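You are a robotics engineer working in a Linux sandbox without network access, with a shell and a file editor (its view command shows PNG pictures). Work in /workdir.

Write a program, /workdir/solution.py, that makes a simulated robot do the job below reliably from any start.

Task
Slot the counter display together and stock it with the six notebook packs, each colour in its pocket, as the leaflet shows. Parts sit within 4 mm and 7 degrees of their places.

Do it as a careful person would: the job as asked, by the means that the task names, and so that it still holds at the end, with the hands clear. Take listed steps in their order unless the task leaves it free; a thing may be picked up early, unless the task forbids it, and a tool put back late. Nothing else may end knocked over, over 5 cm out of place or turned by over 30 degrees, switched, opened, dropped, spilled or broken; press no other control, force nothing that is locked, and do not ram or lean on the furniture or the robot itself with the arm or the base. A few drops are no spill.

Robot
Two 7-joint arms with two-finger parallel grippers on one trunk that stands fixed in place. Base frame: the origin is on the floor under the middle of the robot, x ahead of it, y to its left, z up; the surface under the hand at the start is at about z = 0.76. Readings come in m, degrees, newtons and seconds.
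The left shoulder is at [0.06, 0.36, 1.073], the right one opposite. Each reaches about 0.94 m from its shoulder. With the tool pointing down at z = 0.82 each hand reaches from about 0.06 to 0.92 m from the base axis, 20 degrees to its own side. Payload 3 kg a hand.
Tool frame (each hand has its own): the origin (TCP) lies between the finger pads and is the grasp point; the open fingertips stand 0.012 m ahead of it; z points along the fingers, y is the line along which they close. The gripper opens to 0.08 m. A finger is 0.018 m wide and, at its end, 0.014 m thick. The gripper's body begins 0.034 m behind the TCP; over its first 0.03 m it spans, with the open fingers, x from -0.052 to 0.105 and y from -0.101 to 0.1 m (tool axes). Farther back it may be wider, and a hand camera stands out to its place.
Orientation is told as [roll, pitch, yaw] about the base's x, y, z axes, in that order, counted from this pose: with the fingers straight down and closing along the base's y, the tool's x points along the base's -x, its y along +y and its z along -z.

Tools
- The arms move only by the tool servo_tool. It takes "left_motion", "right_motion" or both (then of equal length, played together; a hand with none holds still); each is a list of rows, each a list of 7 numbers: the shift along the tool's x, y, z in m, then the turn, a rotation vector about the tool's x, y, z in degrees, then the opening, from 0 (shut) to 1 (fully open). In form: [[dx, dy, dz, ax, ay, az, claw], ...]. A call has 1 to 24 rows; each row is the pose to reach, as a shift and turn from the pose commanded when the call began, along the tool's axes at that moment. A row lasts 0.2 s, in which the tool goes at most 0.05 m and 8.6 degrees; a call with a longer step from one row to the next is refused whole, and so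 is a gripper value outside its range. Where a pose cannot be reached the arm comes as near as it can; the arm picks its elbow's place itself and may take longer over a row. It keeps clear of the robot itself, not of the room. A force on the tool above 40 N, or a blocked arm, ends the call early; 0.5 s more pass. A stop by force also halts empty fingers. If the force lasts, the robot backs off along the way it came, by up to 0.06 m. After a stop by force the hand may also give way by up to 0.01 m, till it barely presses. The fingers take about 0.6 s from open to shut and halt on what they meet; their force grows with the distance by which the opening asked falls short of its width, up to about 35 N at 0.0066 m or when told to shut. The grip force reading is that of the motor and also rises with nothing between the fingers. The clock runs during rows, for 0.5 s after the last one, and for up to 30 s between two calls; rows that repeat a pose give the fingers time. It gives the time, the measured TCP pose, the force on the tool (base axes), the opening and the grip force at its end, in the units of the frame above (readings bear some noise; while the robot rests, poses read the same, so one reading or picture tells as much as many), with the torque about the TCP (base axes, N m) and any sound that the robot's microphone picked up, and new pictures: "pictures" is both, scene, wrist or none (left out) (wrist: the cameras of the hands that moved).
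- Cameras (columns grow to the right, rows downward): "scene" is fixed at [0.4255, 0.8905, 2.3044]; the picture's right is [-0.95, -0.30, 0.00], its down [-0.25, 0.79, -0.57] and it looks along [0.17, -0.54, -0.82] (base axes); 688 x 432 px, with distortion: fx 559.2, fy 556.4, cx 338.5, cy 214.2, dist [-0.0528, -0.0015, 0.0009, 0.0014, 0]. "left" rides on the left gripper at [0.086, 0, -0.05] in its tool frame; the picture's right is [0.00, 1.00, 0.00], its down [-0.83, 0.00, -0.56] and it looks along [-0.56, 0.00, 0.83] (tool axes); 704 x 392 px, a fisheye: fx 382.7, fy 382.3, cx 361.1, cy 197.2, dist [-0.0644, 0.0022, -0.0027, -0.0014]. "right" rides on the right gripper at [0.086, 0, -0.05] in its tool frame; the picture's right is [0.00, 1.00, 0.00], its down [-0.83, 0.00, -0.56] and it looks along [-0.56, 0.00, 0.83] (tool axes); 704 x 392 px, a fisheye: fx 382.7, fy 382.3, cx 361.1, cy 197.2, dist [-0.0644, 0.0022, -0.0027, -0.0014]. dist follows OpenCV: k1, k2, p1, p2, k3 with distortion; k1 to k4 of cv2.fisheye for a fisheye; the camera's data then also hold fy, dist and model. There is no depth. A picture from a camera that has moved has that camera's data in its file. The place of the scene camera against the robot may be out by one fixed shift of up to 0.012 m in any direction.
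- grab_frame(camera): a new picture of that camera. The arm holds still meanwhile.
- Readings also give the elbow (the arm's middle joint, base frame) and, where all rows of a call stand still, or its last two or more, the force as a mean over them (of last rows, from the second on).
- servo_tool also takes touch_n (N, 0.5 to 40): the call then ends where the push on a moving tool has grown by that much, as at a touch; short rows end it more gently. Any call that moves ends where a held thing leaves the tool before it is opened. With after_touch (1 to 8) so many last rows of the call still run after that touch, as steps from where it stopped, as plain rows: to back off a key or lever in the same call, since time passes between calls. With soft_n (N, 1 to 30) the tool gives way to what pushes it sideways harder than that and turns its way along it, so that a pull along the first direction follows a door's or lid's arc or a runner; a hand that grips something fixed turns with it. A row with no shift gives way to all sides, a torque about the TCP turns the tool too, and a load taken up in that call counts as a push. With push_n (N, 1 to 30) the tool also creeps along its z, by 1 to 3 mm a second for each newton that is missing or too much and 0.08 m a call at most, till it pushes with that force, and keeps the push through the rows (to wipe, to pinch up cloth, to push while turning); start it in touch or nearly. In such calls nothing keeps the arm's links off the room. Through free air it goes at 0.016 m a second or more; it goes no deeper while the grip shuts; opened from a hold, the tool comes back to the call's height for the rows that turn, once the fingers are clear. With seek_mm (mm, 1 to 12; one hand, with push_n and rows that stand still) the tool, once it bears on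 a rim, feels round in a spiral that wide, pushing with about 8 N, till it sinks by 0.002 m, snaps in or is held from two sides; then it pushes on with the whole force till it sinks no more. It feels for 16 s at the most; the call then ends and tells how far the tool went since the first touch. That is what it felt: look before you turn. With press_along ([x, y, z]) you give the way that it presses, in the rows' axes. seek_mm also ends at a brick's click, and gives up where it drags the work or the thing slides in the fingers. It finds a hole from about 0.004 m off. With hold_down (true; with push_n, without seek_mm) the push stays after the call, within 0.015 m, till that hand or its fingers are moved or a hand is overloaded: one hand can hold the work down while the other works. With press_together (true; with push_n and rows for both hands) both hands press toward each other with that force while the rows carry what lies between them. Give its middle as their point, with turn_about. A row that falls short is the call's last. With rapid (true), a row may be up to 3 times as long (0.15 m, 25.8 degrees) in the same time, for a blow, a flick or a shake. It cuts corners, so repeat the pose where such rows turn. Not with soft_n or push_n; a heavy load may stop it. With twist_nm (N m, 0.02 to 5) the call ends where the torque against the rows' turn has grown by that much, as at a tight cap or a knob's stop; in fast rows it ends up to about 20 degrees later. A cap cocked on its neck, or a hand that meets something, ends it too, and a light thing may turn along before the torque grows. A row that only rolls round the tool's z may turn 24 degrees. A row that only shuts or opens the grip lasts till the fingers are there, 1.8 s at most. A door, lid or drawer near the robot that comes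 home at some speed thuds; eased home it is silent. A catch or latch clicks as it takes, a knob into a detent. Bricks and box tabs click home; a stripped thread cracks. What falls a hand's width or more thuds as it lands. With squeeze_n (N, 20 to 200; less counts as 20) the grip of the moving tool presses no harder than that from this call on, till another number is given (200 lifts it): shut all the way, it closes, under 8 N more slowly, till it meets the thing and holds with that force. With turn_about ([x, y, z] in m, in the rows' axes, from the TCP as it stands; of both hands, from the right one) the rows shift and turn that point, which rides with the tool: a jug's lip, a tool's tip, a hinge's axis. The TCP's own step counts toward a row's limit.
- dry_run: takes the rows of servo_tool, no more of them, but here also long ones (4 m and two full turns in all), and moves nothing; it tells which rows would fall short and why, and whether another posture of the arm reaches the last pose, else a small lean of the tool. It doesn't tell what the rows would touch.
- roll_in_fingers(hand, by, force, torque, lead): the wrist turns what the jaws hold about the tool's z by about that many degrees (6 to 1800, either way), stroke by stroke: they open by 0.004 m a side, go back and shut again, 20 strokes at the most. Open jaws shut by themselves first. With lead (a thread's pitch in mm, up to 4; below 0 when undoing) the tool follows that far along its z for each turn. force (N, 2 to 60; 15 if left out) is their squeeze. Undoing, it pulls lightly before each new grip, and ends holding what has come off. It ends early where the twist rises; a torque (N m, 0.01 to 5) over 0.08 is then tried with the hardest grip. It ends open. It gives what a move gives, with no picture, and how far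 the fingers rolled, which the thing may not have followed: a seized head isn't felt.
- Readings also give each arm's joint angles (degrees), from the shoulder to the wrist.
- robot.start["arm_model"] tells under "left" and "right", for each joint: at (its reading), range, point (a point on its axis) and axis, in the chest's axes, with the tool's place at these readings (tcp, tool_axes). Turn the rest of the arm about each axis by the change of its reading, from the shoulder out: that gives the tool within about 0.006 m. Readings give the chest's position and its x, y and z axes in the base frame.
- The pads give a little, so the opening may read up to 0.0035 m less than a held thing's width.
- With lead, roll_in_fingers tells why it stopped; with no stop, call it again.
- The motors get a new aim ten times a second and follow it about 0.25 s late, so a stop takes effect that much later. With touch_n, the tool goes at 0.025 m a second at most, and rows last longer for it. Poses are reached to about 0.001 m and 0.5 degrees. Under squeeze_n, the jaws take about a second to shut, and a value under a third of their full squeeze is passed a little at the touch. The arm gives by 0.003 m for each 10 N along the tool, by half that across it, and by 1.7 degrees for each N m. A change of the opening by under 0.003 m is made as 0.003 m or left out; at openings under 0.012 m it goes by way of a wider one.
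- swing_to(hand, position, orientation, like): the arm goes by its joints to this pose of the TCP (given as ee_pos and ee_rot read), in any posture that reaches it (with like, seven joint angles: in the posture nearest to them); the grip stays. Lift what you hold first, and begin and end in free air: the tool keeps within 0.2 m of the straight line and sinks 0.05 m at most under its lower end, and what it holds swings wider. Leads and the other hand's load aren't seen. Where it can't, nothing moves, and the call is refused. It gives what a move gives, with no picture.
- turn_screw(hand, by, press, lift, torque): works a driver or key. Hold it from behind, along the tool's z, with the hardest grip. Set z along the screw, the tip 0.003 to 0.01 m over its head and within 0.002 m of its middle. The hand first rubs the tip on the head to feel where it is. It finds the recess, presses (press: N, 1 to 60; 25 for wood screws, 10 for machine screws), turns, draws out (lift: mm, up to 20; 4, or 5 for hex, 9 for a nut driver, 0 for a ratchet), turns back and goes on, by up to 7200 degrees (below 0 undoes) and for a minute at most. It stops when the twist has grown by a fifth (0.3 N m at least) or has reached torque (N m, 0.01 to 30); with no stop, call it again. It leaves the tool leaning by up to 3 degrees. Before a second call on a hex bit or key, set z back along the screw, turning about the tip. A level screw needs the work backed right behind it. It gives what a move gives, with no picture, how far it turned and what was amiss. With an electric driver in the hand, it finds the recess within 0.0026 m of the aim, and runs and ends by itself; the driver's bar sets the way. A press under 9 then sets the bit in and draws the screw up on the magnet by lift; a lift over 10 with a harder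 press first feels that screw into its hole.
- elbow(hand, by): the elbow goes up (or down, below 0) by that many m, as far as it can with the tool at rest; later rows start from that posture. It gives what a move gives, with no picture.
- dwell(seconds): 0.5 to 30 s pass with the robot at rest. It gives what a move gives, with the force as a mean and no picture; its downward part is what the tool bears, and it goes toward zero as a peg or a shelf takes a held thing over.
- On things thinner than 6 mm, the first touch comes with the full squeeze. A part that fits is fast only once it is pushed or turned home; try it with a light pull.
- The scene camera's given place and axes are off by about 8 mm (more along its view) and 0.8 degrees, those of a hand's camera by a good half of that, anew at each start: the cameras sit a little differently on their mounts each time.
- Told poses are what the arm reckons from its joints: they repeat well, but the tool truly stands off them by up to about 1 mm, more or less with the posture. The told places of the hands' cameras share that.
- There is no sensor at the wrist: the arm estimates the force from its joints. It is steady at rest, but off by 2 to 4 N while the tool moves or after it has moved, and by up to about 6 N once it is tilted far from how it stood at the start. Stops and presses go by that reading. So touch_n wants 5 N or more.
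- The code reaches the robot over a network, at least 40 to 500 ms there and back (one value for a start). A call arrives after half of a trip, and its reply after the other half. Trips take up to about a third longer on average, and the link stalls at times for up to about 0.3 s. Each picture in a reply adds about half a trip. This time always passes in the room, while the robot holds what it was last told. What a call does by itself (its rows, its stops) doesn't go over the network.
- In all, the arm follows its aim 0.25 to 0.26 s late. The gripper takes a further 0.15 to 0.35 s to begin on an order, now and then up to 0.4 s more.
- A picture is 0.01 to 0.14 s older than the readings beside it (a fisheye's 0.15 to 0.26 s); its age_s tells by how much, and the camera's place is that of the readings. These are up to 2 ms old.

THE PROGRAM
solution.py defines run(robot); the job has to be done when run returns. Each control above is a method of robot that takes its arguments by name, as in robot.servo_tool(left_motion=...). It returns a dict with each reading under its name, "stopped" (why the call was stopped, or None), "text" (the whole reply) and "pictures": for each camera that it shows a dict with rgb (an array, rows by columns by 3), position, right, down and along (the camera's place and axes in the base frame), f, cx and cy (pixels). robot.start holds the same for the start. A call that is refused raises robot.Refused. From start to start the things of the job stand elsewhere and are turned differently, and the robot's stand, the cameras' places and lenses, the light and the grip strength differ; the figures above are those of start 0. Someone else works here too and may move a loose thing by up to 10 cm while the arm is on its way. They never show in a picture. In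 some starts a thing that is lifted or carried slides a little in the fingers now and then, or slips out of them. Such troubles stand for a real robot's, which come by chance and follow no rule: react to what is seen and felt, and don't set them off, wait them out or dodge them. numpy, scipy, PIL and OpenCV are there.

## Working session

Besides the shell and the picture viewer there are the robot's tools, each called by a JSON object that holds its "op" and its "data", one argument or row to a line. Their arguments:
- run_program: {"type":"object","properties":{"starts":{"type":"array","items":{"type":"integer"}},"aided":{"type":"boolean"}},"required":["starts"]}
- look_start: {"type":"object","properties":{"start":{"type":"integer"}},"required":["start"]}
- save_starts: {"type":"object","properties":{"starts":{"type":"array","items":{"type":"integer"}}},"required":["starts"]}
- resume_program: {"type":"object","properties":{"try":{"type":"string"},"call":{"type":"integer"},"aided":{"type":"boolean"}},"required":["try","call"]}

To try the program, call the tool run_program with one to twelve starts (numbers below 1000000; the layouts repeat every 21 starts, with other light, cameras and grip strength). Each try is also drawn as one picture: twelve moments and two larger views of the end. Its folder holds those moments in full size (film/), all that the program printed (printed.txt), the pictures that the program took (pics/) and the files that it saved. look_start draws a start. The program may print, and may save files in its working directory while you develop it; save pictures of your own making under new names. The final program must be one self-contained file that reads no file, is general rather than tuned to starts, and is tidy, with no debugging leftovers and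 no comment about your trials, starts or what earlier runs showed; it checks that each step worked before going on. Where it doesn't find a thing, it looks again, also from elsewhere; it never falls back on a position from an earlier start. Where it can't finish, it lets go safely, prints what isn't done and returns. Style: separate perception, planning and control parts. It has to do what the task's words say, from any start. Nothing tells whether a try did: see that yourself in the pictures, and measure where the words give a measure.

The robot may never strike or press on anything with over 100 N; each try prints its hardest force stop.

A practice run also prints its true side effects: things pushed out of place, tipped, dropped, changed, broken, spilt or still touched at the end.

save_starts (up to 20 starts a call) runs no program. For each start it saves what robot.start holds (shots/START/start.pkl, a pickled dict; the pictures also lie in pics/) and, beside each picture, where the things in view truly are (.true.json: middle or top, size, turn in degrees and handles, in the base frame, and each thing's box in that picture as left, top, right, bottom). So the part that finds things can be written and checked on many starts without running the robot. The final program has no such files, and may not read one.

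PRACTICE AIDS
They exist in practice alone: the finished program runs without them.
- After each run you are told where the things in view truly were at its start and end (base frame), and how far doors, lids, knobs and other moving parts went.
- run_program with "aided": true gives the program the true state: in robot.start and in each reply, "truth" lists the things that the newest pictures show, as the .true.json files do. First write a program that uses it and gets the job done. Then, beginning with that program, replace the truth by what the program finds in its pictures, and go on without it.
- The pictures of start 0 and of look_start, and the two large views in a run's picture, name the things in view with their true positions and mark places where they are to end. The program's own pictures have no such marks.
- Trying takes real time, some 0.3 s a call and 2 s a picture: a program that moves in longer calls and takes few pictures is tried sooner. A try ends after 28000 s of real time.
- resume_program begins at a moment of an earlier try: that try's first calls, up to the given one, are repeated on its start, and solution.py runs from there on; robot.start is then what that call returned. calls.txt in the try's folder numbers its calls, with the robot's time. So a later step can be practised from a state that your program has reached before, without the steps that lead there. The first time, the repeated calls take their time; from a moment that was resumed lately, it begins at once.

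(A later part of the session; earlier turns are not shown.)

```bash
cd /workdir && sed -n 350,680p src/c_planning.py
```

```text
    def __init__(self, part, place, scene, drop=0.0):
        self.places, self.drop = [place @ turn for turn in turns_of(part)], drop
        self.scene = [body for body in scene if body is not part]

    def ways(self, options, least=0.0015, backs=(0,)):
        """The grasps that suit the goal, each with the pose that it gives the part; the best first."""
        found = [(grasp, place) for place in self.places
                 for grasp in usable(options, raised(place, self.drop), self.scene, backs, least)]
        return sorted(found, key=lambda way: way[0].cost)


def plan_grasp(part, scene, goal=None, least=0.0015):
    """The best plain grasp that has reach and room both where the part is and at its goal."""
    options = ways_to_take(part, plain_grasps(part.kind), scene, least)
    if goal is not None:
        options = [grasp for grasp, _ in goal.ways(options)]
    return options[0] if options else None


def cost_of(grasp):
    return np.inf if grasp is None else grasp.cost


def plan_pick(part, scene, goal):
    """A grasp for a part in any pose: one that suits the goal, or else one that leads to such a grasp
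    by way of the table or of the other hand."""
    grasp = plan_grasp(part, scene, goal)
    if grasp is not None and not part.snags:
        return grasp
    options, others = ways_to_take(part, all_grasps(part.kind), scene), [body for body in scene if body is not part]
    direct = next((grasp for grasp, _ in goal.ways(options)), None)
    options = [grasp for grasp in options if grasp.cost + 6 < cost_of(direct)]
    if not options:
        return direct
    takers = [grasp for grasp, _ in goal.ways(all_grasps(part.kind))]
    givers = options[:6] + options[6::1 + len(options) // 30]
    stops = [] if direct else plan_stops(part, goal, others)
    ways = itertools.chain((grasp for stop in stops for grasp, _ in stop.ways(options)),
                           (giver for giver in givers if any(meetings(giver, takers, others))),
                           (giver for giver in givers[:12] if any(relays(giver, takers, others))))
    return next(ways, direct)


def plan_stops(part, goal, scene):
    """The ways to stand a riser or a pack on the table for a new grip: first those from which it can
    go to the goal, then those from which it can go to one of these."""
    turns = {"pack": [pose()], "low riser": [pose(), pose(pitch=90)],
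             "tall riser": [pose(), pose(pitch=90), pose(roll=90)]}.get(part.kind, [])
    spots = [spot for spot in table_spots(np.array([0.5, 0, TABLE_Z]), (-0.45, 0.45)) if not yaw_of(spot)]
    rooms = clearance([Body("spot", np.eye(4), Shape().block(0.1, 0.1, 0.15))], spots, scene, 0.1)
    sides = np.array([spot[1, 3] for spot in spots])
    spots = [spots[np.argmax(np.where(side * sides > 0.1, rooms, -1) - 0.01 * np.abs(sides))] for side in SIDE.values()]
    places = [come_to_rest(part.shape, spot @ pose(yaw=yaw) @ turn @ pose(-part.shape.middle))
              for spot in spots for turn in turns for yaw in range(0, 180 if part.reversible else 360, 45)]
    stops = [Goal(part, place, scene) for place in places if room_for(part, place, scene)[0] >= 0.015]

    def grips(ways):
        return {(grasp.hand, grasp.grip.tobytes()): grasp.cost for grasp, _ in ways[::-1]}

    offers, found = {stop: grips(stop.ways(all_grasps(part.kind), 0.003, APPROACH)) for stop in stops}, []
    wanted = grips(goal.ways(all_grasps(part.kind))) if stops else {}
    for _ in range(2):
        costs = {stop: min((cost + wanted[key] for key, cost in offer.items() if key in wanted), default=np.inf)
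                 for stop, offer in offers.items() if stop not in found}
        level = sorted((stop for stop in costs if costs[stop] < np.inf), key=costs.get)
        wanted = {key: cost + costs[stop] for stop in level[::-1] for key, cost in offers[stop].items()}
        found += level
    return found


MEETINGS = np.array([pose((x, y, z), yaw, pitch, roll) for x in (0.45, 0.55, 0.68) for y in (0, 0.13, -0.13)
                     for z in (0.93, 1.02, 1.12) for yaw in both_ways(0, 30) for pitch in both_ways(0, 25)
                     for roll in both_ways(0, 20)])


def meetings(giver, takers, scene):
    """The ways in which one hand can offer its part so that the other gets one of the takers' grasps:
    each as that grasp and the part's pose."""
    part = giver.part
    giving = [body for back in (0, 0.04) for body in hand_bodies(backed_off(giver.grip, back), giver.gape)]
    wrist = apply(giver.grip, (0, 0, -WRIST_TO_TCP))
    takers = [grasp for grasp in takers if grasp.hand != giver.hand
              and np.linalg.norm(apply(grasp.grip, (0, 0, -WRIST_TO_TCP)) - wrist) > WRISTS_APART]
    takers = with_room(takers, np.eye(4), giving, (0, 0.035, STAND_OFF), HANDS_APART, HANDS_APART + 0.006)
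    for taker in takers[:6] + takers[6::1 + len(takers) // 14]:
        grips = {grasp.hand: grasp.grip for grasp in (giver, taker)}
        across = unit(apply(grips["left"], (0, 0, -WRIST_TO_TCP)) - apply(grips["right"], (0, 0, -WRIST_TO_TCP)))
        up = -grips["left"][:3, 2] - grips["right"][:3, 2] + 0.05 * (grips["left"][:3, 0] + grips["right"][:3, 0])
        up = unit(up - (up @ across) * across)
        frame = pose((giver.grip + taker.grip)[:3, 3] / 2)
        frame[:3, :3] = np.transpose([np.cross(across, up), across, up])
        places = MEETINGS @ inverse(frame)
        able, strain = np.ones(len(places), bool), 3 * places[:, 2, 3] + 2 * np.abs(places[:, 1, 3])
        for hand, back in itertools.product(HANDS, (0, STAND_OFF)):
            tools = backed_off(places @ grips[hand], back)
            arm = Wrist(hand, tools)
            able &= reaches(hand, tools) & (tilt_of(tools) < 100)
            strain += (tilt_of(tools) / 70) ** 2 + ((arm.bend - 70) / 70) ** 2 + (arm.twist / TWIST_SPAN) ** 4
        movers = [Body(part.kind, np.eye(4)), *giving, *hand_bodies(backed_off(taker.grip, 0.03), FULL_OPENING)]
        places = places[able][np.argsort(strain[able])[:60]]
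        places = places[clearance(movers, places, [*scene, TABLE]) >= 0.05]
        if len(places):
            yield taker.changed(part=part), places[0]


def relays(giver, takers, scene):
    """The meetings after which the first hand can take the part back with one of the takers' grasps."""
    firm = [grasp for grasp in all_grasps(giver.part.kind) if grasp.depth > 0.02]
    return (meeting for meeting in meetings(giver, firm, scene) if any(meetings(meeting[0], takers, scene)))


def cautious_steps(distance, narrows):
    """Steps along a way; they are shortest round the depths at which something may be met."""
    depths = np.linspace(0, distance, int(np.ceil(max(distance, 0) / 0.0011)) + 1)[1:]
    near = np.abs(depths[:, None] - narrows).min(1) < 0.0045
    return depths[near | (np.arange(len(depths))[::-1] % 3 == 0)]


POST_LEAN, POST_INSET = 8.0, 0.003


def post_corner(hand):
    """Toward which corner of its hole a post is led: the back one on the hand's own side."""
    return np.array([-SIDE[hand], 1.0, 0])


def entering_pose(kind, place, hand):
    """How a part goes down toward its place: a panel with its back corner first, a post leaning
    with one corner well inside the hole, and a part for a pocket a little off the back wall."""
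    if kind == "panel":
        corner = pose((0.07, 0, 0))
        return place @ corner @ pose(pitch=2.5) @ inverse(corner)
    if kind == "post":
        way = post_corner(hand)
        corner = pose(place[:3, 3] + way * POST_SIDE / 2)
        return corner @ step_pose([*-way * POST_INSET, *np.cross(EZ, way) * POST_LEAN]) @ inverse(corner) @ place
    return pose((0, -0.0015 * (kind in POCKETED), 0)) @ place


def plan_true_up(post, place, scene, hands):
    """A wide grasp round the top of a leaning post, were it upright, that closes along its lean."""
    closing = np.argmax(np.abs((inverse(place) @ post.pose)[:2, 2]))
    options = [grasp.changed(width=0.032) for grasp in all_grasps("post")
               if grasp.hand in hands and abs(grasp.grip[closing, 1]) > 0.9 and grasp.grip[2, 3] > POST_LENGTH - 0.02]
    return next(iter(usable(options, place, scene, (0, STAND_OFF))), None)


def looking_pose(target, bearing, distance, dip=CAMERA_DIP, tilt=0.0):
    """The tool's pose whose camera sees the target from that far, along that bearing and dip."""
    tool = tool_pose((0, 0, 0), bearing, -tilt)
    ray = pose(yaw=bearing, pitch=dip)[:3, 0]
    return pose(target - distance * ray - apply(tool, CAMERA_IN_TOOL)) @ tool


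def plan_lookout(hand, target, bearings, scene, keep_off=(), distances=(0.24, 0.28, 0.32, 0.36, 0.4, 0.45),
                 slants=((45, 0), (35, 12), (60, 0))):
    """Where an empty hand can stand to see the target: near to it, and along a liked bearing."""
    options = itertools.product(enumerate(bearings), enumerate(distances), enumerate(slants))
    movers = hand_movers(FULL_OPENING)
    for (_, bearing), (_, distance), (_, slant) in sorted(options, key=lambda o: sum(rank for rank, _ in o)):
        tool = looking_pose(target, bearing, distance, *slant)
        if (reaches(hand, tool) and tool[2, 3] > TABLE_Z + 0.06 and clearance(movers, tool, scene)[0] >= 0.03
                and clearance(movers, tool, keep_off, 0.08)[0] >= 0.07):
            return tool
    return None


TABLE_FRONT = 0.39                              # no thing is set down nearer than this
SITE_X, SITE_YAW = 0.53, -90.0
SITE_SHIFT, SITE_TURN = 0.018, 6.0              # how near to the site is near enough


def plan_site(plinth, scene):
    """Where the display is to be built: facing the robot, in reach of both hands, clear of the racks."""
    sites = [pose((SITE_X, y, TABLE_Z), SITE_YAW) for y in np.arange(-0.12, 0.121, 0.01)]
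    deep = Body("plinth", pose((0, 0.05, 0)), Shape().block(*plinth.shape.size[:2] + (0, 0.1), PLINTH_TOP))
    room = clearance([deep], sites, scene, 0.06)
    return sites[int(np.argmax(room - 0.2 * np.abs([site[1, 3] for site in sites])))]


def turn_to(place, goal):
    return wrap(yaw_of(goal) - yaw_of(place))


def swept_by(plinth, site):
    """The room that the plinth takes on its way to the site, and with the fingertips that turn it there."""
    shift, turn = site[:3, 3] - plinth.pose[:3, 3], turn_to(plinth.pose, site)
    wide = Shape().block(*plinth.shape.size[:2] + 0.04 * (abs(turn) > SITE_TURN), PLINTH_TOP)
    return ([Body("plinth", pose(shift * share) @ plinth.pose) for share in np.linspace(0, 1, 6)]
            + [Body("plinth", site @ pose(yaw=-turn * share), wide) for share in np.linspace(0, 1, 2 + int(abs(turn) / 12))])


def free_run(hand, tools, scene):
    """The first of these poses, as far as the shut hand has reach and room."""
    tools = list(itertools.takewhile(lambda tool: reaches(hand, tool), tools))
    return tools and tools[:np.argmin(np.r_[clearance(hand_movers(0.0), tools, scene, 0.01) >= 0.008, False])]


def plan_drag(plinth, site, scene):
    """Fingertips on the plinth's leading rim draw it toward the site; it lags a little behind them.
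    Returns the hand and its poses."""
    shift = 1.06 * (site[:3, 3] - plinth.pose[:3, 3])
    heading, rim = unit(shift @ plinth.pose[:3, :3]), plinth.shape.size[:2] / 2 - 0.017
    point = apply(plinth.pose, heading / np.max(np.abs(heading[:2]) / rim) + (PLINTH_TOP + FINGER_TIP) * EZ)
    runs = [(hand, free_run(hand, [tool_pose(point + shift * share, yaw * SIDE[hand])
                                   for share in np.linspace(0, 1, 20)], scene))
            for hand, yaw in itertools.product(HANDS, (-90, -45, -135, 0))]
    return max(((hand, run) for hand, run in runs if len(run) > 3), default=None,
               key=lambda option: len(option[1]) - Wrist(option[0], option[1][0]).stretch)


def plan_carry(plinth, site, scene):
    """Both hands take the plinth between their shut fingertips, and slide and turn it toward the site
    as far as they can. Returns each hand's pose in the plinth's frame, and the plinth's poses."""
    turn, half, movers = turn_to(plinth.pose, site), plinth.shape.size / 2, hand_movers(0.0)
    shift = site[:3, 3] - plinth.pose[:3, 3]
    places = [pose(shift * min(1, share * max(1, abs(turn) / 30))) @ plinth.pose @ pose(yaw=turn * share)
              for share in np.linspace(0, 1, 3 + int(abs(turn) / 3 + np.linalg.norm(shift) / 0.01))]

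    def holds(hand, out):
        sideways = np.copysign(1, turn) * np.cross(EZ, out)
        for share, yaw in itertools.product(both_ways(0, 0.5, 1), range(0, 360, 45)):
            lever = share * min(0.07, np.abs(sideways) @ half - 0.025)
            away = np.abs(out) @ half + np.abs(out @ pose(yaw=yaw)[:3, :3]) @ (0.009, 0.017, 0) + 0.011
            grip = tool_pose(out * away + sideways * lever + (0.014 + FINGER_TIP) * EZ, yaw)
            tools = itertools.takewhile(lambda tool: SIDE[hand] * (tool[1, 3] - plinth.pose[1, 3]) > 0.06,
                                        (place @ grip for place in places))
            run = free_run(hand, tools, scene)
            if len(run) >= min(4, len(places)):
                yield grip, lever, len(run), SIDE[hand] * run[len(run) // 2][1, 0]

    options = []
    for out in (EX, EY, -EX, -EY):
        for pair in itertools.product(holds("left", out), holds("right", -out)):
            grips, levers, counts, cameras_out = zip(*pair)
            if 0 <= sum(levers) <= 0.08:
                options.append((min(counts) + sum(cameras_out) / 2 - 10 * abs(levers[0] - levers[1]), min(counts), grips))
    for _, count, (left, right) in sorted(options, key=lambda option: -option[0]):
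        if clearance(movers, inverse(right) @ left, movers, 0.1)[0] >= 0.085:
            return {"left": left, "right": right}, places[:count]
    return None


def plan_touch(part, shifts, scene):
    """A hand and its poses, to draw the part through these shifts with a fingertip on its leading half."""
    for lead in (0.02, 0.035, 0):
        over = part.middle + lead * unit(shifts[-1, :3, 3]) + 0.3 * EZ
        shares = [free_share(point, (point - 0.6 * EZ)[None], part, 0.003)[0]
                  for point in over + 0.007 * np.array([EX, EY, -EX, -EY])]
        if max(shares) == 1:
            continue
        top = over + (FINGER_TIP - 0.6 * min(shares) - 0.003) * EZ
        for hand, tilt, yaw in itertools.product(sorted(HANDS, key=lambda hand: -SIDE[hand] * top[1]),
                                                 (0, 15, 30), range(0, 360, 30)):
            path = shifts @ tool_pose(top, yaw, -tilt)
            if reaches(hand, path).all() and clearance(hand_movers(0), path, scene).min() >= 0.008:
                return hand, list(path)
    return None


def plan_nudge(part, scene, handy):
    """A part that cannot be gripped where it lies is drawn to a place where it is handy, along a way
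    on which it does not tip over. Returns the hand and its poses."""
    others, flat = [body for body in scene if body is not part], come_to_rest(part.shape, part.pose)
    size, least = part.shape.size, min(0.008, room_for(part, part.pose, others)[0] - 0.001)
    ways = [pose(yaw=yaw)[:3, :3] @ flat[:3, np.argmin(np.abs(flat[2, :3]) - size)] for yaw in range(0, 360, 30)]
    ways = [way for way in ways if np.max(np.abs(way @ flat[:3, :3]) / size) * (np.abs(flat[2, :3]) @ size) < 0.62]
    for distance, way in itertools.product((0.02, 0.04, 0.06, 0.08, 0.11, 0.14, 0.18, 0.23), ways):
        shifts, moved = np.array([pose(way * distance * share) for share in np.linspace(0, 1, 11)]), copy.copy(part)
        moved.pose = shifts[-1] @ flat
        if (moved.middle[0] >= TABLE_FRONT and room_for(part, shifts @ part.pose, others).min() >= least
                and room_for(part, moved.pose, others)[0] >= 0.008):
            plan = plan_touch(part, shifts, others)
            if plan and handy(moved, others):
                return plan
    return None


def table_spots(near, span):
    """Places on the strip of table in front of the racks, the nearest first."""
    spots = [pose((x, y, TABLE_Z), yaw) for x in np.arange(TABLE_FRONT, 0.6, 0.025) for y in np.arange(*span, 0.025)
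             for yaw in (0, 90) if (y > span[0] + 0.04 if yaw else x > TABLE_FRONT + 0.02)]
    return sorted(spots, key=lambda spot: np.linalg.norm(spot[:3, 3] - near))


def plan_aside(hold, held, scene):
    """A free spot for a part that is held in that pose, with its lowest face on the table."""
    level = come_to_rest(hold.part.shape, held)
    middle = apply(level, hold.part.shape.middle)
    places = np.array(table_spots(middle, (-0.6, 0.6))) @ pose((-middle[0], -middle[1], -TABLE_Z)) @ level
    rooms = room_for(hold.part, places, scene)
    return next((place for margin in (0.055, 0.02) for place in places[rooms >= margin]
                 if usable([hold], place, scene)), None)


SMALL_PULL, SMALL_TURN = 0.04, 20.0             # well short of putting a rack out of place


def plan_pull(rack, home, scene):
    """Where a rack is to be drawn so that its parts can be taken. The board rack goes back to its
    home later; the others stay, and are drawn only a little."""
    base, origin, yaw = rack[0], home[:3, 3], yaw_of(home)
    if base.kind == "post stand":
        way = unit((SHOULDER["left" if origin[1] > 0 else "right"] - origin) * (1, 1, 0))
        turn = np.clip(wrap(np.degrees(np.arctan2(way[1], way[0])) + 90 - yaw, 180), -SMALL_TURN, SMALL_TURN)
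        places = (pose(origin + way * SMALL_PULL * shift, yaw + turn * share)
                  for shift in (1, 0.75, 0.5) for share in (1, 0.5, 0))
    else:
        pulls = np.arange(0.025, 0.24, 0.01) if base.kind == "board rack" else (0.03, SMALL_PULL)
        places = (home @ pose((0, -pull, 0)) for spare in (0.03, 0.012, 0.002) for pull in pulls
                  if all_handy(rack, home @ pose((0, spare - pull, 0)), scene))
    place = next((place for place in places if room_for(base, place, scene)[0] >= 0.008
                  and plan_handle(rack, place, scene)), base.pose)
    distance, angle = gap_between(base.pose, place)
    return place if distance > 0.005 or angle > 4 else None


def all_handy(rack, place, scene):
    """Whether the rack's parts could be taken from straight above, were it at that place."""
    motion = place @ inverse(rack[0].pose)
    return all(usable([grasp for grasp in plain_grasps(part.kind) if tilt_of(grasp.grip) < 1], motion @ part.pose, scene)
               for part in rack[1:])


def plan_handle(rack, place, scene):
    """The foremost part by which the rack can be slid to that place, and the grasp for it."""
    for part in sorted(rack[1:], key=lambda part: part.middle[0]):
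        options = ways_to_take(part, plain_grasps(part.kind), [*scene, *rack])
        for grasp in usable(options, place @ inverse(rack[0].pose) @ part.pose, scene):
            return grasp.changed(part=part)
    return None
```

```bash
cd /workdir && cat src/bc_table.py src/d_control.py
```

```text
# ---- What the pictures have shown so far

GOOD_FIT = 0.5


def laid_flat(body, others):
    """The body's pose with a face flat on the table, if it is close to that or has nothing to lean on."""
    place, middle = come_to_rest(body.shape, body.pose), pose(body.shape.middle)
    distance, angle = gap_between(place @ middle, body.pose @ middle)
    return place if distance < 0.003 and angle < 4 or room_for(body, body.pose, others)[0] > 0.006 else None


def fit_leaning(views, rack, scene):
    """Fits a rack by its own edges, and then how each of its parts leans in it."""
    base, found = rack[0], rack[0].pose
    search(views, [base], scene, pose(base.middle), [0.006, 0.006, 0, 0, 0, 1], budget=1000)
    refine(views, [base], scene, [on_table([base])], (2.5, 2))
    move_bodies(rack[1:], base.pose @ inverse(found))
    for part in rack[1:]:
        fits = []
        leaning = [stood_up(part.pose) @ pose(roll=share * MOST_LEAN[base.kind]) for share in (0, -0.5, 0.5, -1, 1)]
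        for part.pose in (part.pose, *leaning):
            refine(views, [part], scene, [Freedom([part], [0.0005, 0.0002, 0, 0.5, 0, 0.2], part.pose)], (4, 2))
            fits.append((support(views, [part], scene) + 0.04 * (not fits), part.pose))
        part.pose = max(fits, key=lambda fit: fit[0])[1]


def fit_shifted(views, body, others):
    """A plain block that was moved along its edges still fits by halves where it was."""
    before, fit = body.pose, support(views, [body], others)
    if fit < 0.75:
        shifts = itertools.product((-0.06, 0, 0.06), repeat=2)
        hunt(views, [body], others, [pose((x, y, 0)) @ before for x, y in shifts], 0.03, 12)
        if support(views, [body], others) < max(fit + 0.12, 0.65) or room_for(body, body.pose, others)[0] < -0.003:
            body.pose = before


class Table:
    """What stands where. A group is a thing on the table, followed by the parts that it holds."""

    def __init__(self):
        self.mounts = {hand: np.eye(4) for hand in HANDS}
        self.slack = 0.002              # how far off the cameras' places may be, even with the mounts
        self.display = loaded("plinth")
        self.racks = [loaded("board rack", BOARD_RACK), loaded("pack rack", PACK_RACK),
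                      loaded("post stand", POST_STAND)]
        self.loose, self.lost = [], []

    @property
    def groups(self):
        return [self.display, *self.racks, *self.loose]

    @property
    def racked(self):
        return [body for rack in self.racks for body in rack]

    @property
    def posts(self):
        return [part for part in self.display if part.kind == "post"]

    def scene(self, without=()):
        return [body for group in self.groups for body in group if body not in without]

    def group_of(self, body):
        return next(group for group in self.groups if body in group)

    def remove(self, body):
        self.group_of(body).remove(body)
        self.loose = [group for group in self.loose if group]

    def lose(self, part):
        if part in self.scene():
            self.remove(part)
        if part not in self.lost:
            self.lost.append(part)

    def read(self, views):
        """Finds the whole kit. Returns the name of something that it could not find, if any."""
        scene = []
        for group in [self.display, *self.racks]:
            find(views, group, scene)
            scene += group
            if support(views, group, scene) < 0.7 * GOOD_FIT:
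                return group[0].kind
        self.loose = []
        self.calibrate(views, self.groups)
        wanted = ["low riser", "tall riser"] * 2
        while wanted:
            riser = find_loose(views, set(wanted), self.scene())
            if riser is None:
                return wanted[0]
            wanted.remove(riser.kind)
            self.loose.append([riser])
        self.calibrate(views, self.groups)
        packs = self.racks[1][1:]
        for pack, colour in zip(packs, pack_colours(views, packs, self.scene())):
            pack.name = f"{colour} pack"
        return None

    def calibrate(self, views, groups):
        """Finds how each camera truly sits on its hand, from its views of things of known shape.
        Tells how well they fit."""
        bodies, mounts = [body for group in groups for body in group], {}
        for hand in HANDS:
            mounts[hand] = Freedom([view for view in views if view.hand == hand], [0.003, 0.003, 0.008] + [0.4] * 3)
            mounts[hand].moved = pose_step(self.mounts[hand])
        for view in views:
            view.pose = view.told @ self.mounts[view.hand]
        refine(views, bodies, self.scene(), [*mounts.values(), *map(on_table, groups), *unsteady(views)],
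               (18, 13, 9, 6, 4, 2.5, 2))
        self.mounts = {hand: step_pose(freedom.moved) for hand, freedom in mounts.items()}
        return support(views, bodies, self.scene())

    def confirm(self, views, group, span=0.012, held=()):
        """Looks for a group near where it was. Tells whether it is there."""
        flat = laid_flat(group[0], self.scene(without=group))
        scene, before = [*self.scene(), *held], [body.pose for body in group]
        if flat is not None:
            place_bodies(group, flat)
        search(views, group, scene, pose(group[0].middle), [span, span, 0, 0, 0, 300 * span], budget=1500)
        freedom = on_table(group) if flat is not None else Freedom(group, [0.003, 0.003, 0.001, 1, 1, 3], pose(group[0].middle))
        refine(views, group, scene, [freedom, *unsteady(views, self.slack, 200 * self.slack)])
        if group[0].kind in MOST_LEAN:
            fit_leaning(views, group, scene)
        if len(group) == 1 and flat is not None:
            fit_shifted(views, group[0], [body for body in scene if body is not group[0]])
        if support(views, group, scene) >= GOOD_FIT:
            return True
        for body, place in zip(group, before):
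            body.pose = place
        return False

    def track(self, views, group, start):
        """Looks for a group that was slid, all along its way from the start to where it should be."""
        end = group[0].pose
        distance, angle = gap_between(start, end)
        shares = np.linspace(0, 1, 2 + int(max(distance / 0.035, angle / 14)))
        hunt(views, group, self.scene(without=group), [blend(start, end, share) for share in shares], 0.025, 8)

    def find_again(self, views, group):
        """Looks far and wide for a rack or the display, when it is no longer where it was."""
        before, others = group[0].pose, self.scene(without=group)
        starts = [before @ pose((x, y, 0), yaw) for x, y, yaw in
                  itertools.product((-0.08, 0, 0.08), (-0.08, 0, 0.08), (-30, 0, 30))]
        for look in (lambda: hunt(views, group, others, starts, 0.04, 15), lambda: find(views, group, others)):
            look()
            if support(views, group, self.scene()) >= GOOD_FIT:
                return True
            place_bodies(group, before)
        return False

    def find_lost(self, views, part, near):
        """Looks for a lost part in any pose, once the things round it are made sure of."""
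        for group in self.groups:
            if np.linalg.norm((group[0].middle - near)[:2]) < 0.3:
                self.confirm(views, group, 0.006)
        if not find_fallen(views, part, self.scene(), near):
            return False
        part.snags = []
        part.reversible |= part.kind in BOARD_HEIGHT and part.kind not in PRINTED
        self.lost.remove(part)
        self.loose.append([part])
        self.confirm(views, [part], 0.004)
        return True

    def measure_part(self, views, part, spread, spans, held=()):
        """Fits one part on its own, beside the group that it stands in."""
        before = part.pose
        fit = fit_near(views, part, [], [*self.scene(), *held], before, spans, lambda: [Freedom([part], spread, part.pose)])
        if fit < 0.8 * GOOD_FIT:
            part.pose = before
        return part.pose is not before

    def measure_racked(self, views, part):
        return self.measure_part(views, part, [0.001, 0.0007, 0, 0.5, 0, 0.5], (0.004, 0, 0, 0, 0, 0))

    def measure_fitted(self, views, part, held=()):
        """A post has hardly any play in its hole, but enough to lean."""
        if part.kind == "post":
            return self.measure_part(views, part, [0.0003, 0.0003, 0.0003, 1, 1, 0.5], (0, 0, 0, 3, 3, 0), held)
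        return self.measure_part(views, part, [0.002, 0.001, 0.0005, 1, 0.5, 0.5], (0.003, 0.002, 0, 0, 0, 0))

    def measure_held(self, views, part, tool):
        """Fits a held part and the display at once; the first view is that of the holding hand.
        A post shows too little of its ends to tell how high it is held."""
        frame, ends = pose(tool[:3, 3]), part.kind != "post"
        frame[:3, :3] = Rotation.align_vectors([tool[:3, 1], EZ], [EY, EZ], [100, 1])[0].as_matrix()

        def freedoms():
            return [Freedom([part], [0.001 + 0.002 * ends, 0.0004, 0.003 * ends, 0.1, 3, 0.1], frame),
                    Freedom(self.display, [0.002, 0.002, 0.001, 0.15, 0.15, 0.5], self.display[0].pose),
                    *unsteady(views[1:], 0.001, 0.3)]

        return any(fit_near(views, part, self.display, [*self.scene(), part], frame,
                            scale * np.array([0.02 * ends, 0, 0.028 * ends, 0, 12, 0]), freedoms) >= 0.8 * GOOD_FIT
                   for scale in (1, 2.5))

    def posts_toppled(self, views, header):
        """Measures afresh how the posts stand under the held header. Tells whether one has come to lean."""
        upright = [post for post in self.posts if not leans(post)]
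        for post in self.posts:
            self.measure_fitted(views, post, [header])
        return any(map(leans, upright))

    def measure_offered(self, views, part, tool):
        """Fits a part that one hand offers to the other; it may have slid between the pads."""
        return any(fit_near(views, part, [], [*self.scene(), part], tool, scale * np.array([0.015, 0, 0.02, 0, 12, 0]),
                            lambda: [Freedom([part], [0.003, 0.001, 0.003, 1, 3, 1], tool), *unsteady(views[1:], 0.001, 0.3)])
                   >= 0.8 * GOOD_FIT for scale in (1, 2.5))

    def sits(self, part, place):
        """Whether the part is in that place on the plinth."""
        middle = pose(part.shape.middle)
        gaps = (gap_between(self.display[0].pose @ place @ turn @ middle, part.pose @ middle) for turn in turns_of(part))
        return any(distance < (0.008 if part.kind == "post" else 0.0045) and angle < 6 for distance, angle in gaps)


# ======================================================================================
# CONTROL
# ======================================================================================

GIVE = 0.0004                                   # of an arm, for each newton
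PLAIN_POSTURE = [30, -30, 0, 140, 0, 65, 30]


class Trouble(Exception):
    """A step did not go as planned."""


class FellShort(Trouble):
    """A hand came only near to its goal."""


class Arms:
    """Moves the arms through poses of the base frame, and keeps their latest readings."""

    ROWS = 22

    def __init__(self, robot):
        self.robot, self.state = robot, robot.start
        self.aim = {hand: self.tool(hand) for hand in HANDS}
        self.claw = {hand: min(1.0, self.opening(hand) / FULL_OPENING) for hand in HANDS}
        self.gripping = set()

    def call(self, control, **arguments):
        try:
            return getattr(self.robot, control)(**arguments)
        except self.robot.Refused as refusal:
            raise Trouble(f"the robot refused: {refusal}") from refusal

    def tool(self, hand):
        roll, pitch, yaw = self.state[f"{hand}_ee_rot"]
        return pose(self.state[f"{hand}_ee_pos"], yaw, pitch, roll) @ DOWN

    def opening(self, hand):
        return self.state[f"{hand}_gripper_width"]

    def force(self, hand):
        return np.array(self.state[f"{hand}_contact_force"])

    def holds(self, hand):
        """Whether something keeps the fingers wider apart than they were told."""
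        return self.opening(hand) > self.claw[hand] * FULL_OPENING + 0.0018

    def picture(self, hand):
        return self.call("grab_frame", camera=hand)["pictures"][hand]

    def play(self, pieces, **options):
        motions = {f"{hand}_motion": [[*pose_step(inverse(self.aim[hand]) @ tool).tolist(), self.claw[hand]]
                                      for tool in piece] for hand, piece in pieces.items()}
        self.state = self.call("servo_tool", **motions, **options)
        for hand, piece in pieces.items():
            self.aim[hand] = self.tool(hand) if self.state["stopped"] else piece[-1]

    def follow(self, paths, **options):
        """Takes each hand through its poses, one row each. Returns why it stopped early, if so."""
        for first in range(0, max(map(len, paths.values())), self.ROWS):
            self.play({hand: path[first:first + self.ROWS] for hand, path in paths.items()}, **options)
            for hand in self.gripping:
                if not self.holds(hand):
                    raise Trouble(f"the {hand} hand has lost what it held")
            if self.state["stopped"]:
                return self.state["stopped"]
        return None

    def travel(self, hand, path):
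        """A move through free air."""
        stopped = self.follow({hand: path})
        distance, angle = gap_between(self.tool(hand), path[-1])
        if not stopped and (distance > 0.002 or angle > 1):
            self.aim[hand] = self.tool(hand)
            stopped = self.follow({hand: leg(hand, self.aim[hand], path[-1]) + path[-1:]})
            distance, angle = gap_between(self.tool(hand), path[-1])
        if stopped:
            raise Trouble(f"the {hand} hand was {stopped}")
        if distance > 0.008 or angle > 3:
            self.aim[hand] = self.tool(hand)
            raise FellShort(f"the {hand} hand fell short of its goal")
        self.aim[hand] = blend(self.aim[hand], self.tool(hand), 0.3)

    def straight(self, hand, goal, step=0.03):
        self.travel(hand, leg(hand, self.aim[hand], goal, step))

    def wound_up(self, hand):
        """Whether the elbow has wandered off to one side."""
        return not -80 < self.state[f"{hand}_joint angles"][2] < 25

    def unwind(self, hand, tool):
        """Takes up the plain posture for this pose; the hand may swing wide meanwhile."""
        turn = Rotation.from_matrix((tool @ DOWN)[:3, :3]).as_euler("xyz", degrees=True)
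        self.state = self.call("swing_to", hand=hand, position=tool[:3, 3].tolist(), orientation=turn.tolist(),
                               like=PLAIN_POSTURE)
        self.aim[hand] = self.tool(hand) if self.state["stopped"] else tool

    def settle(self, hand, goal, point, tolerance=0.0003):
        """Goes to the pose, then trims it till a point of the tool's frame reads as in place."""
        self.straight(hand, goal, 0.015)
        for _ in range(3):
            miss = apply(goal, point) - apply(self.tool(hand), point)
            if np.linalg.norm(miss) < tolerance:
                break
            self.follow({hand: [pose(0.8 * miss) @ self.aim[hand]] * 2})

    def probe(self, hand, shifts, newtons=8.0):
        """Moves through shifts from the present aim till the tool touches. Tells whether it did."""
        return self.follow({hand: [pose(shift) @ self.aim[hand] for shift in shifts]}, touch_n=newtons) is not None

    def wiggle(self, hand, frame, width):
        """Presses down lightly while the tool sways along and about the axes of a level frame."""
        phases = np.linspace(0, 2 * np.pi, self.ROWS + 1)[1:]
        sways = [pose((0.5 * width * np.sin(3 * phase), width * np.sin(2 * phase), 0), 200 * width * np.sin(3 * phase))
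                 for phase in phases]
        self.follow({hand: [frame @ sway @ inverse(frame) @ self.aim[hand] for sway in sways]},
                    push_n=7, press_along=(-self.aim[hand][2, :3]).tolist())
        self.aim[hand] = raised(self.tool(hand), -GIVE * max(0, self.force(hand)[2]))

    def draw(self, hand, shifts, newtons):
        """Presses down on what the hand touches while it makes these shifts."""
        path = [pose(shift) @ self.aim[hand] for shift in shifts]
        self.follow({hand: path[:1] * 2 + path}, push_n=newtons, press_along=(-self.aim[hand][2, :3]).tolist())
        self.aim[hand] = self.tool(hand)

    def carry_between(self, motions):
        """Both hands press toward each other while they make these motions."""
        self.follow({hand: [motion @ self.aim[hand] for motion in motions] for hand in HANDS},
                    push_n=12, press_together=True)
        self.aim = {hand: self.tool(hand) for hand in HANDS}

    def set_opening(self, hand, width, squeeze=200):
        claw = float(np.clip(width / FULL_OPENING, 0, 1))
        if claw != self.claw[hand]:
            self.claw[hand] = claw
            self.play({hand: [self.aim[hand]] * 2}, squeeze_n=squeeze)
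```

```bash
cd /workdir && cat src/a_model.py
```

```text
"""Builds the counter display and stocks it, step by step as its leaflet shows.

Parts of this file:
  MODEL       shapes of the kit, of its racks and of the hands; the leaflet's places
  PERCEPTION  finds those shapes in the hand cameras' pictures
  PLANNING    reach, clearance, routes, grasps and the building site
  CONTROL     moves the arms and the fingers
  JOB         the leaflet's steps, each one checked before the next
"""
import copy
import functools
import itertools
from contextlib import suppress

import cv2
import numpy as np
from scipy.optimize import linear_sum_assignment
from scipy.spatial.transform import Rotation

# ======================================================================================
# MODEL
# A thing's frame: origin in the middle of its foot, x to the right, y to the back, z up.
# Lengths are in m and angles in degrees.
# ======================================================================================

TABLE_Z = 0.76
HANDS = ("left", "right")
EX, EY, EZ = np.eye(3)


def pose(position=(0, 0, 0), yaw=0.0, pitch=0.0, roll=0.0):
    matrix = np.eye(4)
    matrix[:3, :3] = Rotation.from_euler("xyz", [roll, pitch, yaw], degrees=True).as_matrix()
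    matrix[:3, 3] = position
    return matrix


def step_pose(step):
    """The pose(s) of a shift and a rotation vector, given as six numbers."""
    step = np.asarray(step, float)
    matrix = np.zeros(step.shape[:-1] + (4, 4))
    matrix[..., :3, :3] = Rotation.from_rotvec(step[..., 3:], degrees=True).as_matrix()
    matrix[..., :3, 3] = step[..., :3]
    matrix[..., 3, 3] = 1
    return matrix


def pose_step(matrix):
    return np.r_[matrix[:3, 3], Rotation.from_matrix(matrix[:3, :3]).as_rotvec(degrees=True)]


def inverse(matrix):
    result = np.eye(4)
    result[:3, :3] = matrix[:3, :3].T
    result[:3, 3] = -matrix[:3, :3].T @ matrix[:3, 3]
    return result


def rigid(matrix):
    """The pose, rid of the rounding errors that products of poses gather."""
    result, turn = matrix.copy(), matrix[:3, :3]
    result[:3, :3] = 1.5 * turn - 0.5 * turn @ turn.T @ turn
    return result


def apply(matrix, points):
    return np.asarray(points) @ matrix[:3, :3].T + matrix[:3, 3]


def raised(matrix, height):
    return pose((0, 0, height)) @ matrix


def blend(start, end, share):
    return start @ step_pose(pose_step(inverse(start) @ end) * share)


def gap_between(first, second):
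    """Distance and angle between two poses."""
    step = pose_step(inverse(first) @ second)
    return np.linalg.norm(step[:3]), np.linalg.norm(step[3:])


def yaw_of(matrix):
    return np.degrees(np.arctan2(matrix[1, 0], matrix[0, 0]))


def wrap(angle, period=360.0):
    return (angle + period / 2) % period - period / 2


def unit(vector):
    vector = np.asarray(vector, float)
    return vector / np.maximum(np.linalg.norm(vector, axis=-1, keepdims=True), 1e-12)


class Shape:
    """Boxes that fill a thing, and points along its edges with the two faces that meet there."""

    SPACING = 0.004

    def __init__(self):
        self.lows, self.highs = np.zeros((0, 3)), np.zeros((0, 3))
        self.edges = np.zeros((0, 6, 3))  # point, direction, then normal and breadth of each face
        self.lines = []                   # the two ends of each edge

    @property
    def size(self):
        return self.highs.max(0) - self.lows.min(0)

    @property
    def middle(self):
        return (self.highs.max(0) + self.lows.min(0)) / 2

    @property
    def corners(self):
        return np.array([corner for ends in zip(self.lows, self.highs) for corner in itertools.product(*zip(*ends))])

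    def fill(self, low, high):
        self.lows, self.highs = np.vstack([self.lows, low]), np.vstack([self.highs, high])
        return self

    def edge(self, start, end, *faces):
        start, end = np.asarray(start, float), np.asarray(end, float)
        count = max(1, round(np.linalg.norm(end - start) / self.SPACING))
        rows = np.tile([start, unit(end - start), *faces], (count, 1, 1))
        rows[:, 0] += np.outer((np.arange(count) + 0.5) / count, end - start)
        self.edges = np.concatenate([self.edges, rows])
        self.lines.append((start, end))

    def box(self, low, high, along=(0, 1, 2), foot=True):
        """A box with its edges along the given axes."""
        ends, size, axes = np.array([low, high], float), np.subtract(high, low), np.eye(3)
        for axis in along:
            a, b = [i for i in range(3) if i != axis]
            for i, j in itertools.product((0, 1), repeat=2):
                if b == 2 and j == 0 and not foot:
                    continue
                start = ends[0].copy()
                start[a], start[b] = ends[i, a], ends[j, b]
                out_a, out_b = axes[a] * (2 * i - 1), axes[b] * (2 * j - 1)
                self.edge(start, start + axes[axis] * size[axis],
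                          out_a, -out_b * size[b], out_b, -out_a * size[a])
        return self.fill(low, high)

    def block(self, x, y, top, bottom=0.0, at=(0, 0), **options):
        return self.box([at[0] - x / 2, at[1] - y / 2, bottom],
                        [at[0] + x / 2, at[1] + y / 2, top], **options)

    def recess(self, at, x, y, top, depth):
        """The rim of a slot or hole in a top face."""
        for out, half, run in ((EX, x / 2, EY * y / 2), (EY, y / 2, EX * x / 2)):
            for side in (-1, 1):
                middle = np.array([*at, top]) + side * half * out
                self.edge(middle - run, middle + run, EZ, side * out * 0.015, -side * out, -EZ * depth)

    def plate(self, outline, thickness):
        """A flat part in the x-z plane; the outline runs anticlockwise."""
        corners = np.array([[x, 0, z] for x, z in outline])
        sides = np.roll(corners, -1, 0) - corners
        outs, half = unit(np.cross(EY, sides)), EY * thickness / 2
        for i, (corner, side, out) in enumerate(zip(corners, sides, outs)):
            if np.linalg.norm(side) > 0.003:
                for face in (-1, 1):
                    self.edge(corner + face * half, corner + side + face * half,
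                              face * EY, -out * 0.02, out, -face * 2 * half)
            if unit(sides[i - 1]) @ out > 0.3:
                self.edge(corner - half, corner + half, out, side, outs[i - 1], -sides[i - 1])
        return self


PLATE = 0.004                                   # thickness of panels and boards
PLINTH_TOP, SLOT_DEPTH = 0.026, 0.018
SLOT_X, SLOT_Y = (-0.11, 0.0, 0.11), -0.0105
HOLE_X, HOLE_Y = (-0.055, 0.055), 0.0745
NOTCH_AT = (-0.0567, -0.0189, 0.0189, 0.0567)   # along a panel, from its low end
NOTCH_ENTRY = 0.0265                            # how high a board is when it enters the notches
BOARD_HEIGHT = {"price board": 0.045, "low board": 0.075, "high board": 0.105, "tall board": 0.135}
POST_SIDE, POST_LENGTH, POST_SLOT = 0.014, 0.2555, 0.025
PACK_THICKNESS = 0.029
RACK_FLOOR = 0.006


def plinth_shape():
    shape = Shape().block(0.27, 0.193, PLINTH_TOP)
    for x in SLOT_X:
        shape.recess((x, SLOT_Y), 0.0046, 0.1412, PLINTH_TOP, SLOT_DEPTH)
    for x in HOLE_X:
        shape.recess((x, HOLE_Y), 0.0148, 0.0148, PLINTH_TOP, SLOT_DEPTH)
    return shape


def panel_shape():
    shape, flat, notch, bevel, t = Shape(), 0.0133, 0.0024, 0.0018, PLATE / 2
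    outline = [(-0.07, bevel), (-0.07 + bevel, 0), (0.07 - bevel, 0), (0.07, bevel)]
    for at, height in reversed(list(zip(NOTCH_AT, BOARD_HEIGHT.values()))):
        top = height + SLOT_DEPTH
        outline += [(at + flat, top), (at + notch + bevel, top), (at + notch, top - bevel),
                    (at + notch, top - 0.028), (at - notch, top - 0.028), (at - notch, top - bevel),
                    (at - notch - bevel, top), (at - flat, top)]
        shape.fill([at - flat, -t, 0], [at - notch, t, top])
        shape.fill([at - notch, -t, 0], [at + notch, t, top - 0.028])
        shape.fill([at + notch, -t, 0], [at + flat, t, top])
        if at < NOTCH_AT[-1]:
            shape.fill([at + flat, -t, 0], [at + flat + 0.0056, t, top + 0.007])
            shape.fill([at + flat + 0.0056, -t, 0], [at + flat + 0.0112, t, top + 0.022])
    return shape.plate(outline, PLATE)


def board_shape(height, slots=SLOT_X):
    shape, slot, bevel, t, deep = Shape(), 0.0024, 0.0018, PLATE / 2, height - 0.0275
    outline, left = [(-0.125, height), (-0.125, 0)], -0.125
    for x in slots:
        outline += [(x - slot - bevel, 0), (x - slot, bevel), (x - slot, deep),
                    (x + slot, deep), (x + slot, bevel), (x + slot + bevel, 0)]
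        shape.fill([left, -t, 0], [x - slot, t, height])
        shape.fill([x - slot, -t, deep], [x + slot, t, height])
        left = x + slot
    shape.fill([left, -t, 0], [0.125, t, height])
    return shape.plate(outline + [(0.125, 0), (0.125, height)], PLATE)


def post_shape():
    """Its slot runs along its y."""
    half, slot, bevel, top, floor = POST_SIDE / 2, 0.0024, 0.0012, POST_LENGTH, POST_LENGTH - POST_SLOT
    side = [(half, 0), (half, top), (slot + bevel, top), (slot, top - bevel), (slot, floor)]
    shape = Shape().plate(side + [(-x, z) for x, z in reversed(side)], POST_SIDE)
    shape.fill([-half, -half, 0], [half, half, floor])
    return shape.fill([-half, -half, floor], [-slot, half, top]).fill([slot, -half, floor], [half, half, top])


def pack_shape():
    tray = Shape().block(0.1, 0.03, 0.034)
    return tray.block(0.09, PACK_THICKNESS, 0.147, 0.034, foot=False)


def board_rack_shape():
    shape = Shape().block(0.2, 0.297, RACK_FLOOR, along=(1,))
    for row, side in itertools.product(range(8), (-1, 1)):
        shape.block(0.2, 0.006, 0.022, RACK_FLOOR, (0, -0.14 + 0.04 * row + side * 0.0055), foot=False)
    return shape


def pack_rack_shape():
    shape = Shape().block(0.252, 0.166, RACK_FLOOR, along=(1,))
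    for y, side in itertools.product((-0.06, 0, 0.06), (-1, 1)):
        shape.block(0.252, 0.006, 0.026, RACK_FLOOR, (0, y + side * 0.02), foot=False)
    return shape


SHAPES = {
    "plinth": plinth_shape(),
    "panel": panel_shape(),
    **{name: board_shape(height) for name, height in BOARD_HEIGHT.items()},
    "header": board_shape(0.075, ()),
    "low riser": Shape().block(0.101, 0.03, 0.03),
    "tall riser": Shape().block(0.101, 0.03, 0.06),
    "pack": pack_shape(),
    "post": post_shape(),
    "board rack": board_rack_shape(),
    "pack rack": pack_rack_shape(),
    "post stand": Shape().block(0.15, 0.06, 0.005, foot=False).block(0.15, 0.04, 0.0335, 0.005, foot=False),
}

# Colours as (red - green, blue - green) over the sum, after balancing on the table.
COLOURS = {
    "white": (0.0, -0.01), "wood": (0.11, -0.11), "yellow": (0.12, -0.38), "navy": (-0.10, 0.30),
    "red": (0.52, 0.0), "pink": (0.28, 0.12), "purple": (0.32, 0.23), "blue": (-0.28, 0.29),
    "green": (-0.42, -0.33), "orange": (0.30, -0.29),
}
PRINTED = {"header": 0.0, "price board": -0.125}    # from where on their fronts bear red words
KIND_COLOUR = {"panel": "navy", "header": "yellow", "pack": "white", **dict.fromkeys(BOARD_HEIGHT, "white")}

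# The leaflet's pockets, by rows from the front, each as (left, right).
POCKETS = (("blue", "orange"), ("red", "green"), ("pink", "purple"))
POCKET_FLOOR = (0.0, 0.03, 0.06)
# No finger fits into a pocket beside a part, so these are let go from up to this high over its floor.
POCKETED = {"low riser": 0.103, "tall riser": 0.123, "pack": 0.014}
# A part that has slid in the fingers may be let go higher still, while its place already guides it.
GUIDED = {**dict.fromkeys(BOARD_HEIGHT, 0.02), "pack": 0.02}

# What the racks hold, and where.
BOARD_RACK = [(kind, pose((-0.009 * (kind == "panel"), -0.14 + 0.04 * row, RACK_FLOOR)))
              for row, kind in enumerate(("price board", "header", "low board", "high board",
                                          "panel", "panel", "panel", "tall board"))]
PACK_RACK = [("pack", pose((x, y, RACK_FLOOR))) for y in (-0.06, 0, 0.06) for x in (-0.065, 0.065)]
POST_STAND = [("post", pose((x, 0, 0.004), yaw=90)) for x in (-0.04, 0.04)]
MOST_LEAN = {"board rack": 4.2, "post stand": 1.4}      # of the parts that stand loosely in them


def panel_place(x):
    return pose((x, SLOT_Y, PLINTH_TOP - SLOT_DEPTH), yaw=90)


def board_place(kind):
    return pose((0, SLOT_Y + NOTCH_AT[list(BOARD_HEIGHT).index(kind)], PLINTH_TOP))


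def pocket_place(row, side, height=0.0):
    y = SLOT_Y + (NOTCH_AT[row] + NOTCH_AT[row + 1]) / 2
    return pose(((-0.055, 0.055)[side], y, PLINTH_TOP + height))


def post_place(x):
    return pose((x, HOLE_Y, PLINTH_TOP - SLOT_DEPTH), yaw=90)


HEADER_PLACE = pose((0, HOLE_Y, PLINTH_TOP - SLOT_DEPTH + POST_LENGTH - POST_SLOT))


def over_slots(place, posts):
    """The header's pose, shifted and turned so that it passes through the slots of both posts."""
    left, right = sorted(tuple(apply(inverse(place) @ post.pose, POST_LENGTH * EZ)) for post in posts)
    return place @ pose((0, (left[1] + right[1]) / 2, 0), np.degrees((right[1] - left[1]) / (right[0] - left[0])))


class Step:
    """One of the leaflet's steps: the name of a part and its place on the plinth, later the part itself."""

    def __init__(self, name, place):
        self.name, self.place, self.part = name, place, None


def leaflet():
    steps = [Step("panel", panel_place(x)) for x in SLOT_X]
    steps += [Step(kind, board_place(kind)) for kind in BOARD_HEIGHT]
    steps += [Step(kind, pocket_place(row, side)) for row, kind in ((1, "low riser"), (2, "tall riser"))
              for side in (0, 1)]
    steps += [Step(f"{colour} pack", pocket_place(row, side, POCKET_FLOOR[row]))
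              for row, colours in enumerate(POCKETS) for side, colour in enumerate(colours)]
    return steps + [Step("post", post_place(x)) for x in HOLE_X] + [Step("header", HEADER_PLACE)]


class Body:
    """A thing in the room, where it is believed to be."""

    def __init__(self, kind, place, shape=None):
        self.kind, self.pose = kind, place
        self.shape = shape or SHAPES[kind]
        self.colour = KIND_COLOUR.get(kind, "wood")
        self.name = kind
        self.snags = []                 # grips that did not work
        self.homes = []                 # poses that it may fall into
        self.reversible = kind == "post" or "riser" in kind

    @property
    def middle(self):
        return apply(self.pose, self.shape.middle)


TABLE = Body("table", pose((0, 0, TABLE_Z)), Shape().fill([0.3, -1.5, -0.1], [1.5, 1.5, 0]))


def half_turns(shape):
    """The turns that bring a shape's bounding box onto itself."""
    middle = pose(shape.middle)
    rolls = range(0, 360, 90 if abs(shape.size[1] - shape.size[2]) < 1e-6 else 180)
    return [middle @ pose(yaw=yaw, roll=roll) @ inverse(middle) for roll in rolls for yaw in (0, 180)]


def same_outline(shape):
    """The turns that bring a shape onto itself."""
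    corners = shape.corners
    return [turn for turn in half_turns(shape)
            if np.abs(apply(turn, corners)[:, None] - corners).max(2).min(1).max() < 0.0005]


def come_to_rest(shape, place):
    """The pose on the table that a thing tips into from this one."""
    up = place[:3, np.argmax(np.abs(place[2, :3]) / shape.size)]
    turn = Rotation.align_vectors([EZ], [up * np.sign(up[2])])[0].as_rotvec(degrees=True)
    middle = pose(apply(place, shape.middle))
    place = middle @ step_pose([0, 0, 0, *turn]) @ inverse(middle) @ place
    return raised(place, TABLE_Z - apply(place, shape.corners)[:, 2].min())


def stood_up(place):
    """The pose of a part that leans a little, set upright on its foot. Other poses stay."""
    return pose(place[:3, 3], yaw_of(place)) if place[2, 2] > np.cos(np.radians(7)) else place


def leans(part):
    return part.pose[2, 2] < np.cos(np.radians(1.2))


def loaded(kind, contents=()):
    """A thing that stands on the table, followed by the things that it holds."""
    return [Body(kind, np.eye(4)), *(Body(part, place) for part, place in contents)]


def move_bodies(bodies, motion):
    for body in bodies:
        body.pose = rigid(motion @ body.pose)


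def place_bodies(bodies, place):
    """Puts the first body at the place, and takes the others along."""
    move_bodies(bodies, place @ inverse(bodies[0].pose))


FULL_OPENING, FINGER_TIP = 0.08, 0.012


def finger_shape(opening):
    shape = Shape()
    for side in (-1, 1):
        for x, inner, outer, z0, z1 in ((0.009, 0, 0.017, 0.003, FINGER_TIP),
                                        (0.0095, 0, 0.021, -0.009, 0.003),
                                        (0.0105, 0.002, 0.0265, -0.034, -0.009)):
            y0, y1 = sorted((side * (opening / 2 + inner), side * (opening / 2 + outer)))
            shape.fill([-x, y0, z0], [x, y1, z1])
    return shape


PALM = (Shape()
        .fill([-0.021, -0.102, -0.05], [0.021, 0.102, -0.034])
        .fill([-0.032, -0.104, -0.105], [0.032, 0.104, -0.05])
        .fill([-0.053, -0.04, -0.075], [-0.028, 0.04, -0.034])
        .fill([0.03, -0.015, -0.1], [0.07, 0.015, -0.055])
        .fill([0.065, -0.025, -0.075], [0.106, 0.025, -0.034])
        .fill([-0.05, -0.05, -0.28], [0.05, 0.05, -0.105]))


LOWER_ARM = Shape().fill([-0.055, -0.06, -0.36], [0.055, 0.06, 0.1])


def hand_bodies(tool, opening):
    return [Body("fingers", tool, finger_shape(opening)), Body("palm", tool, PALM)]
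```

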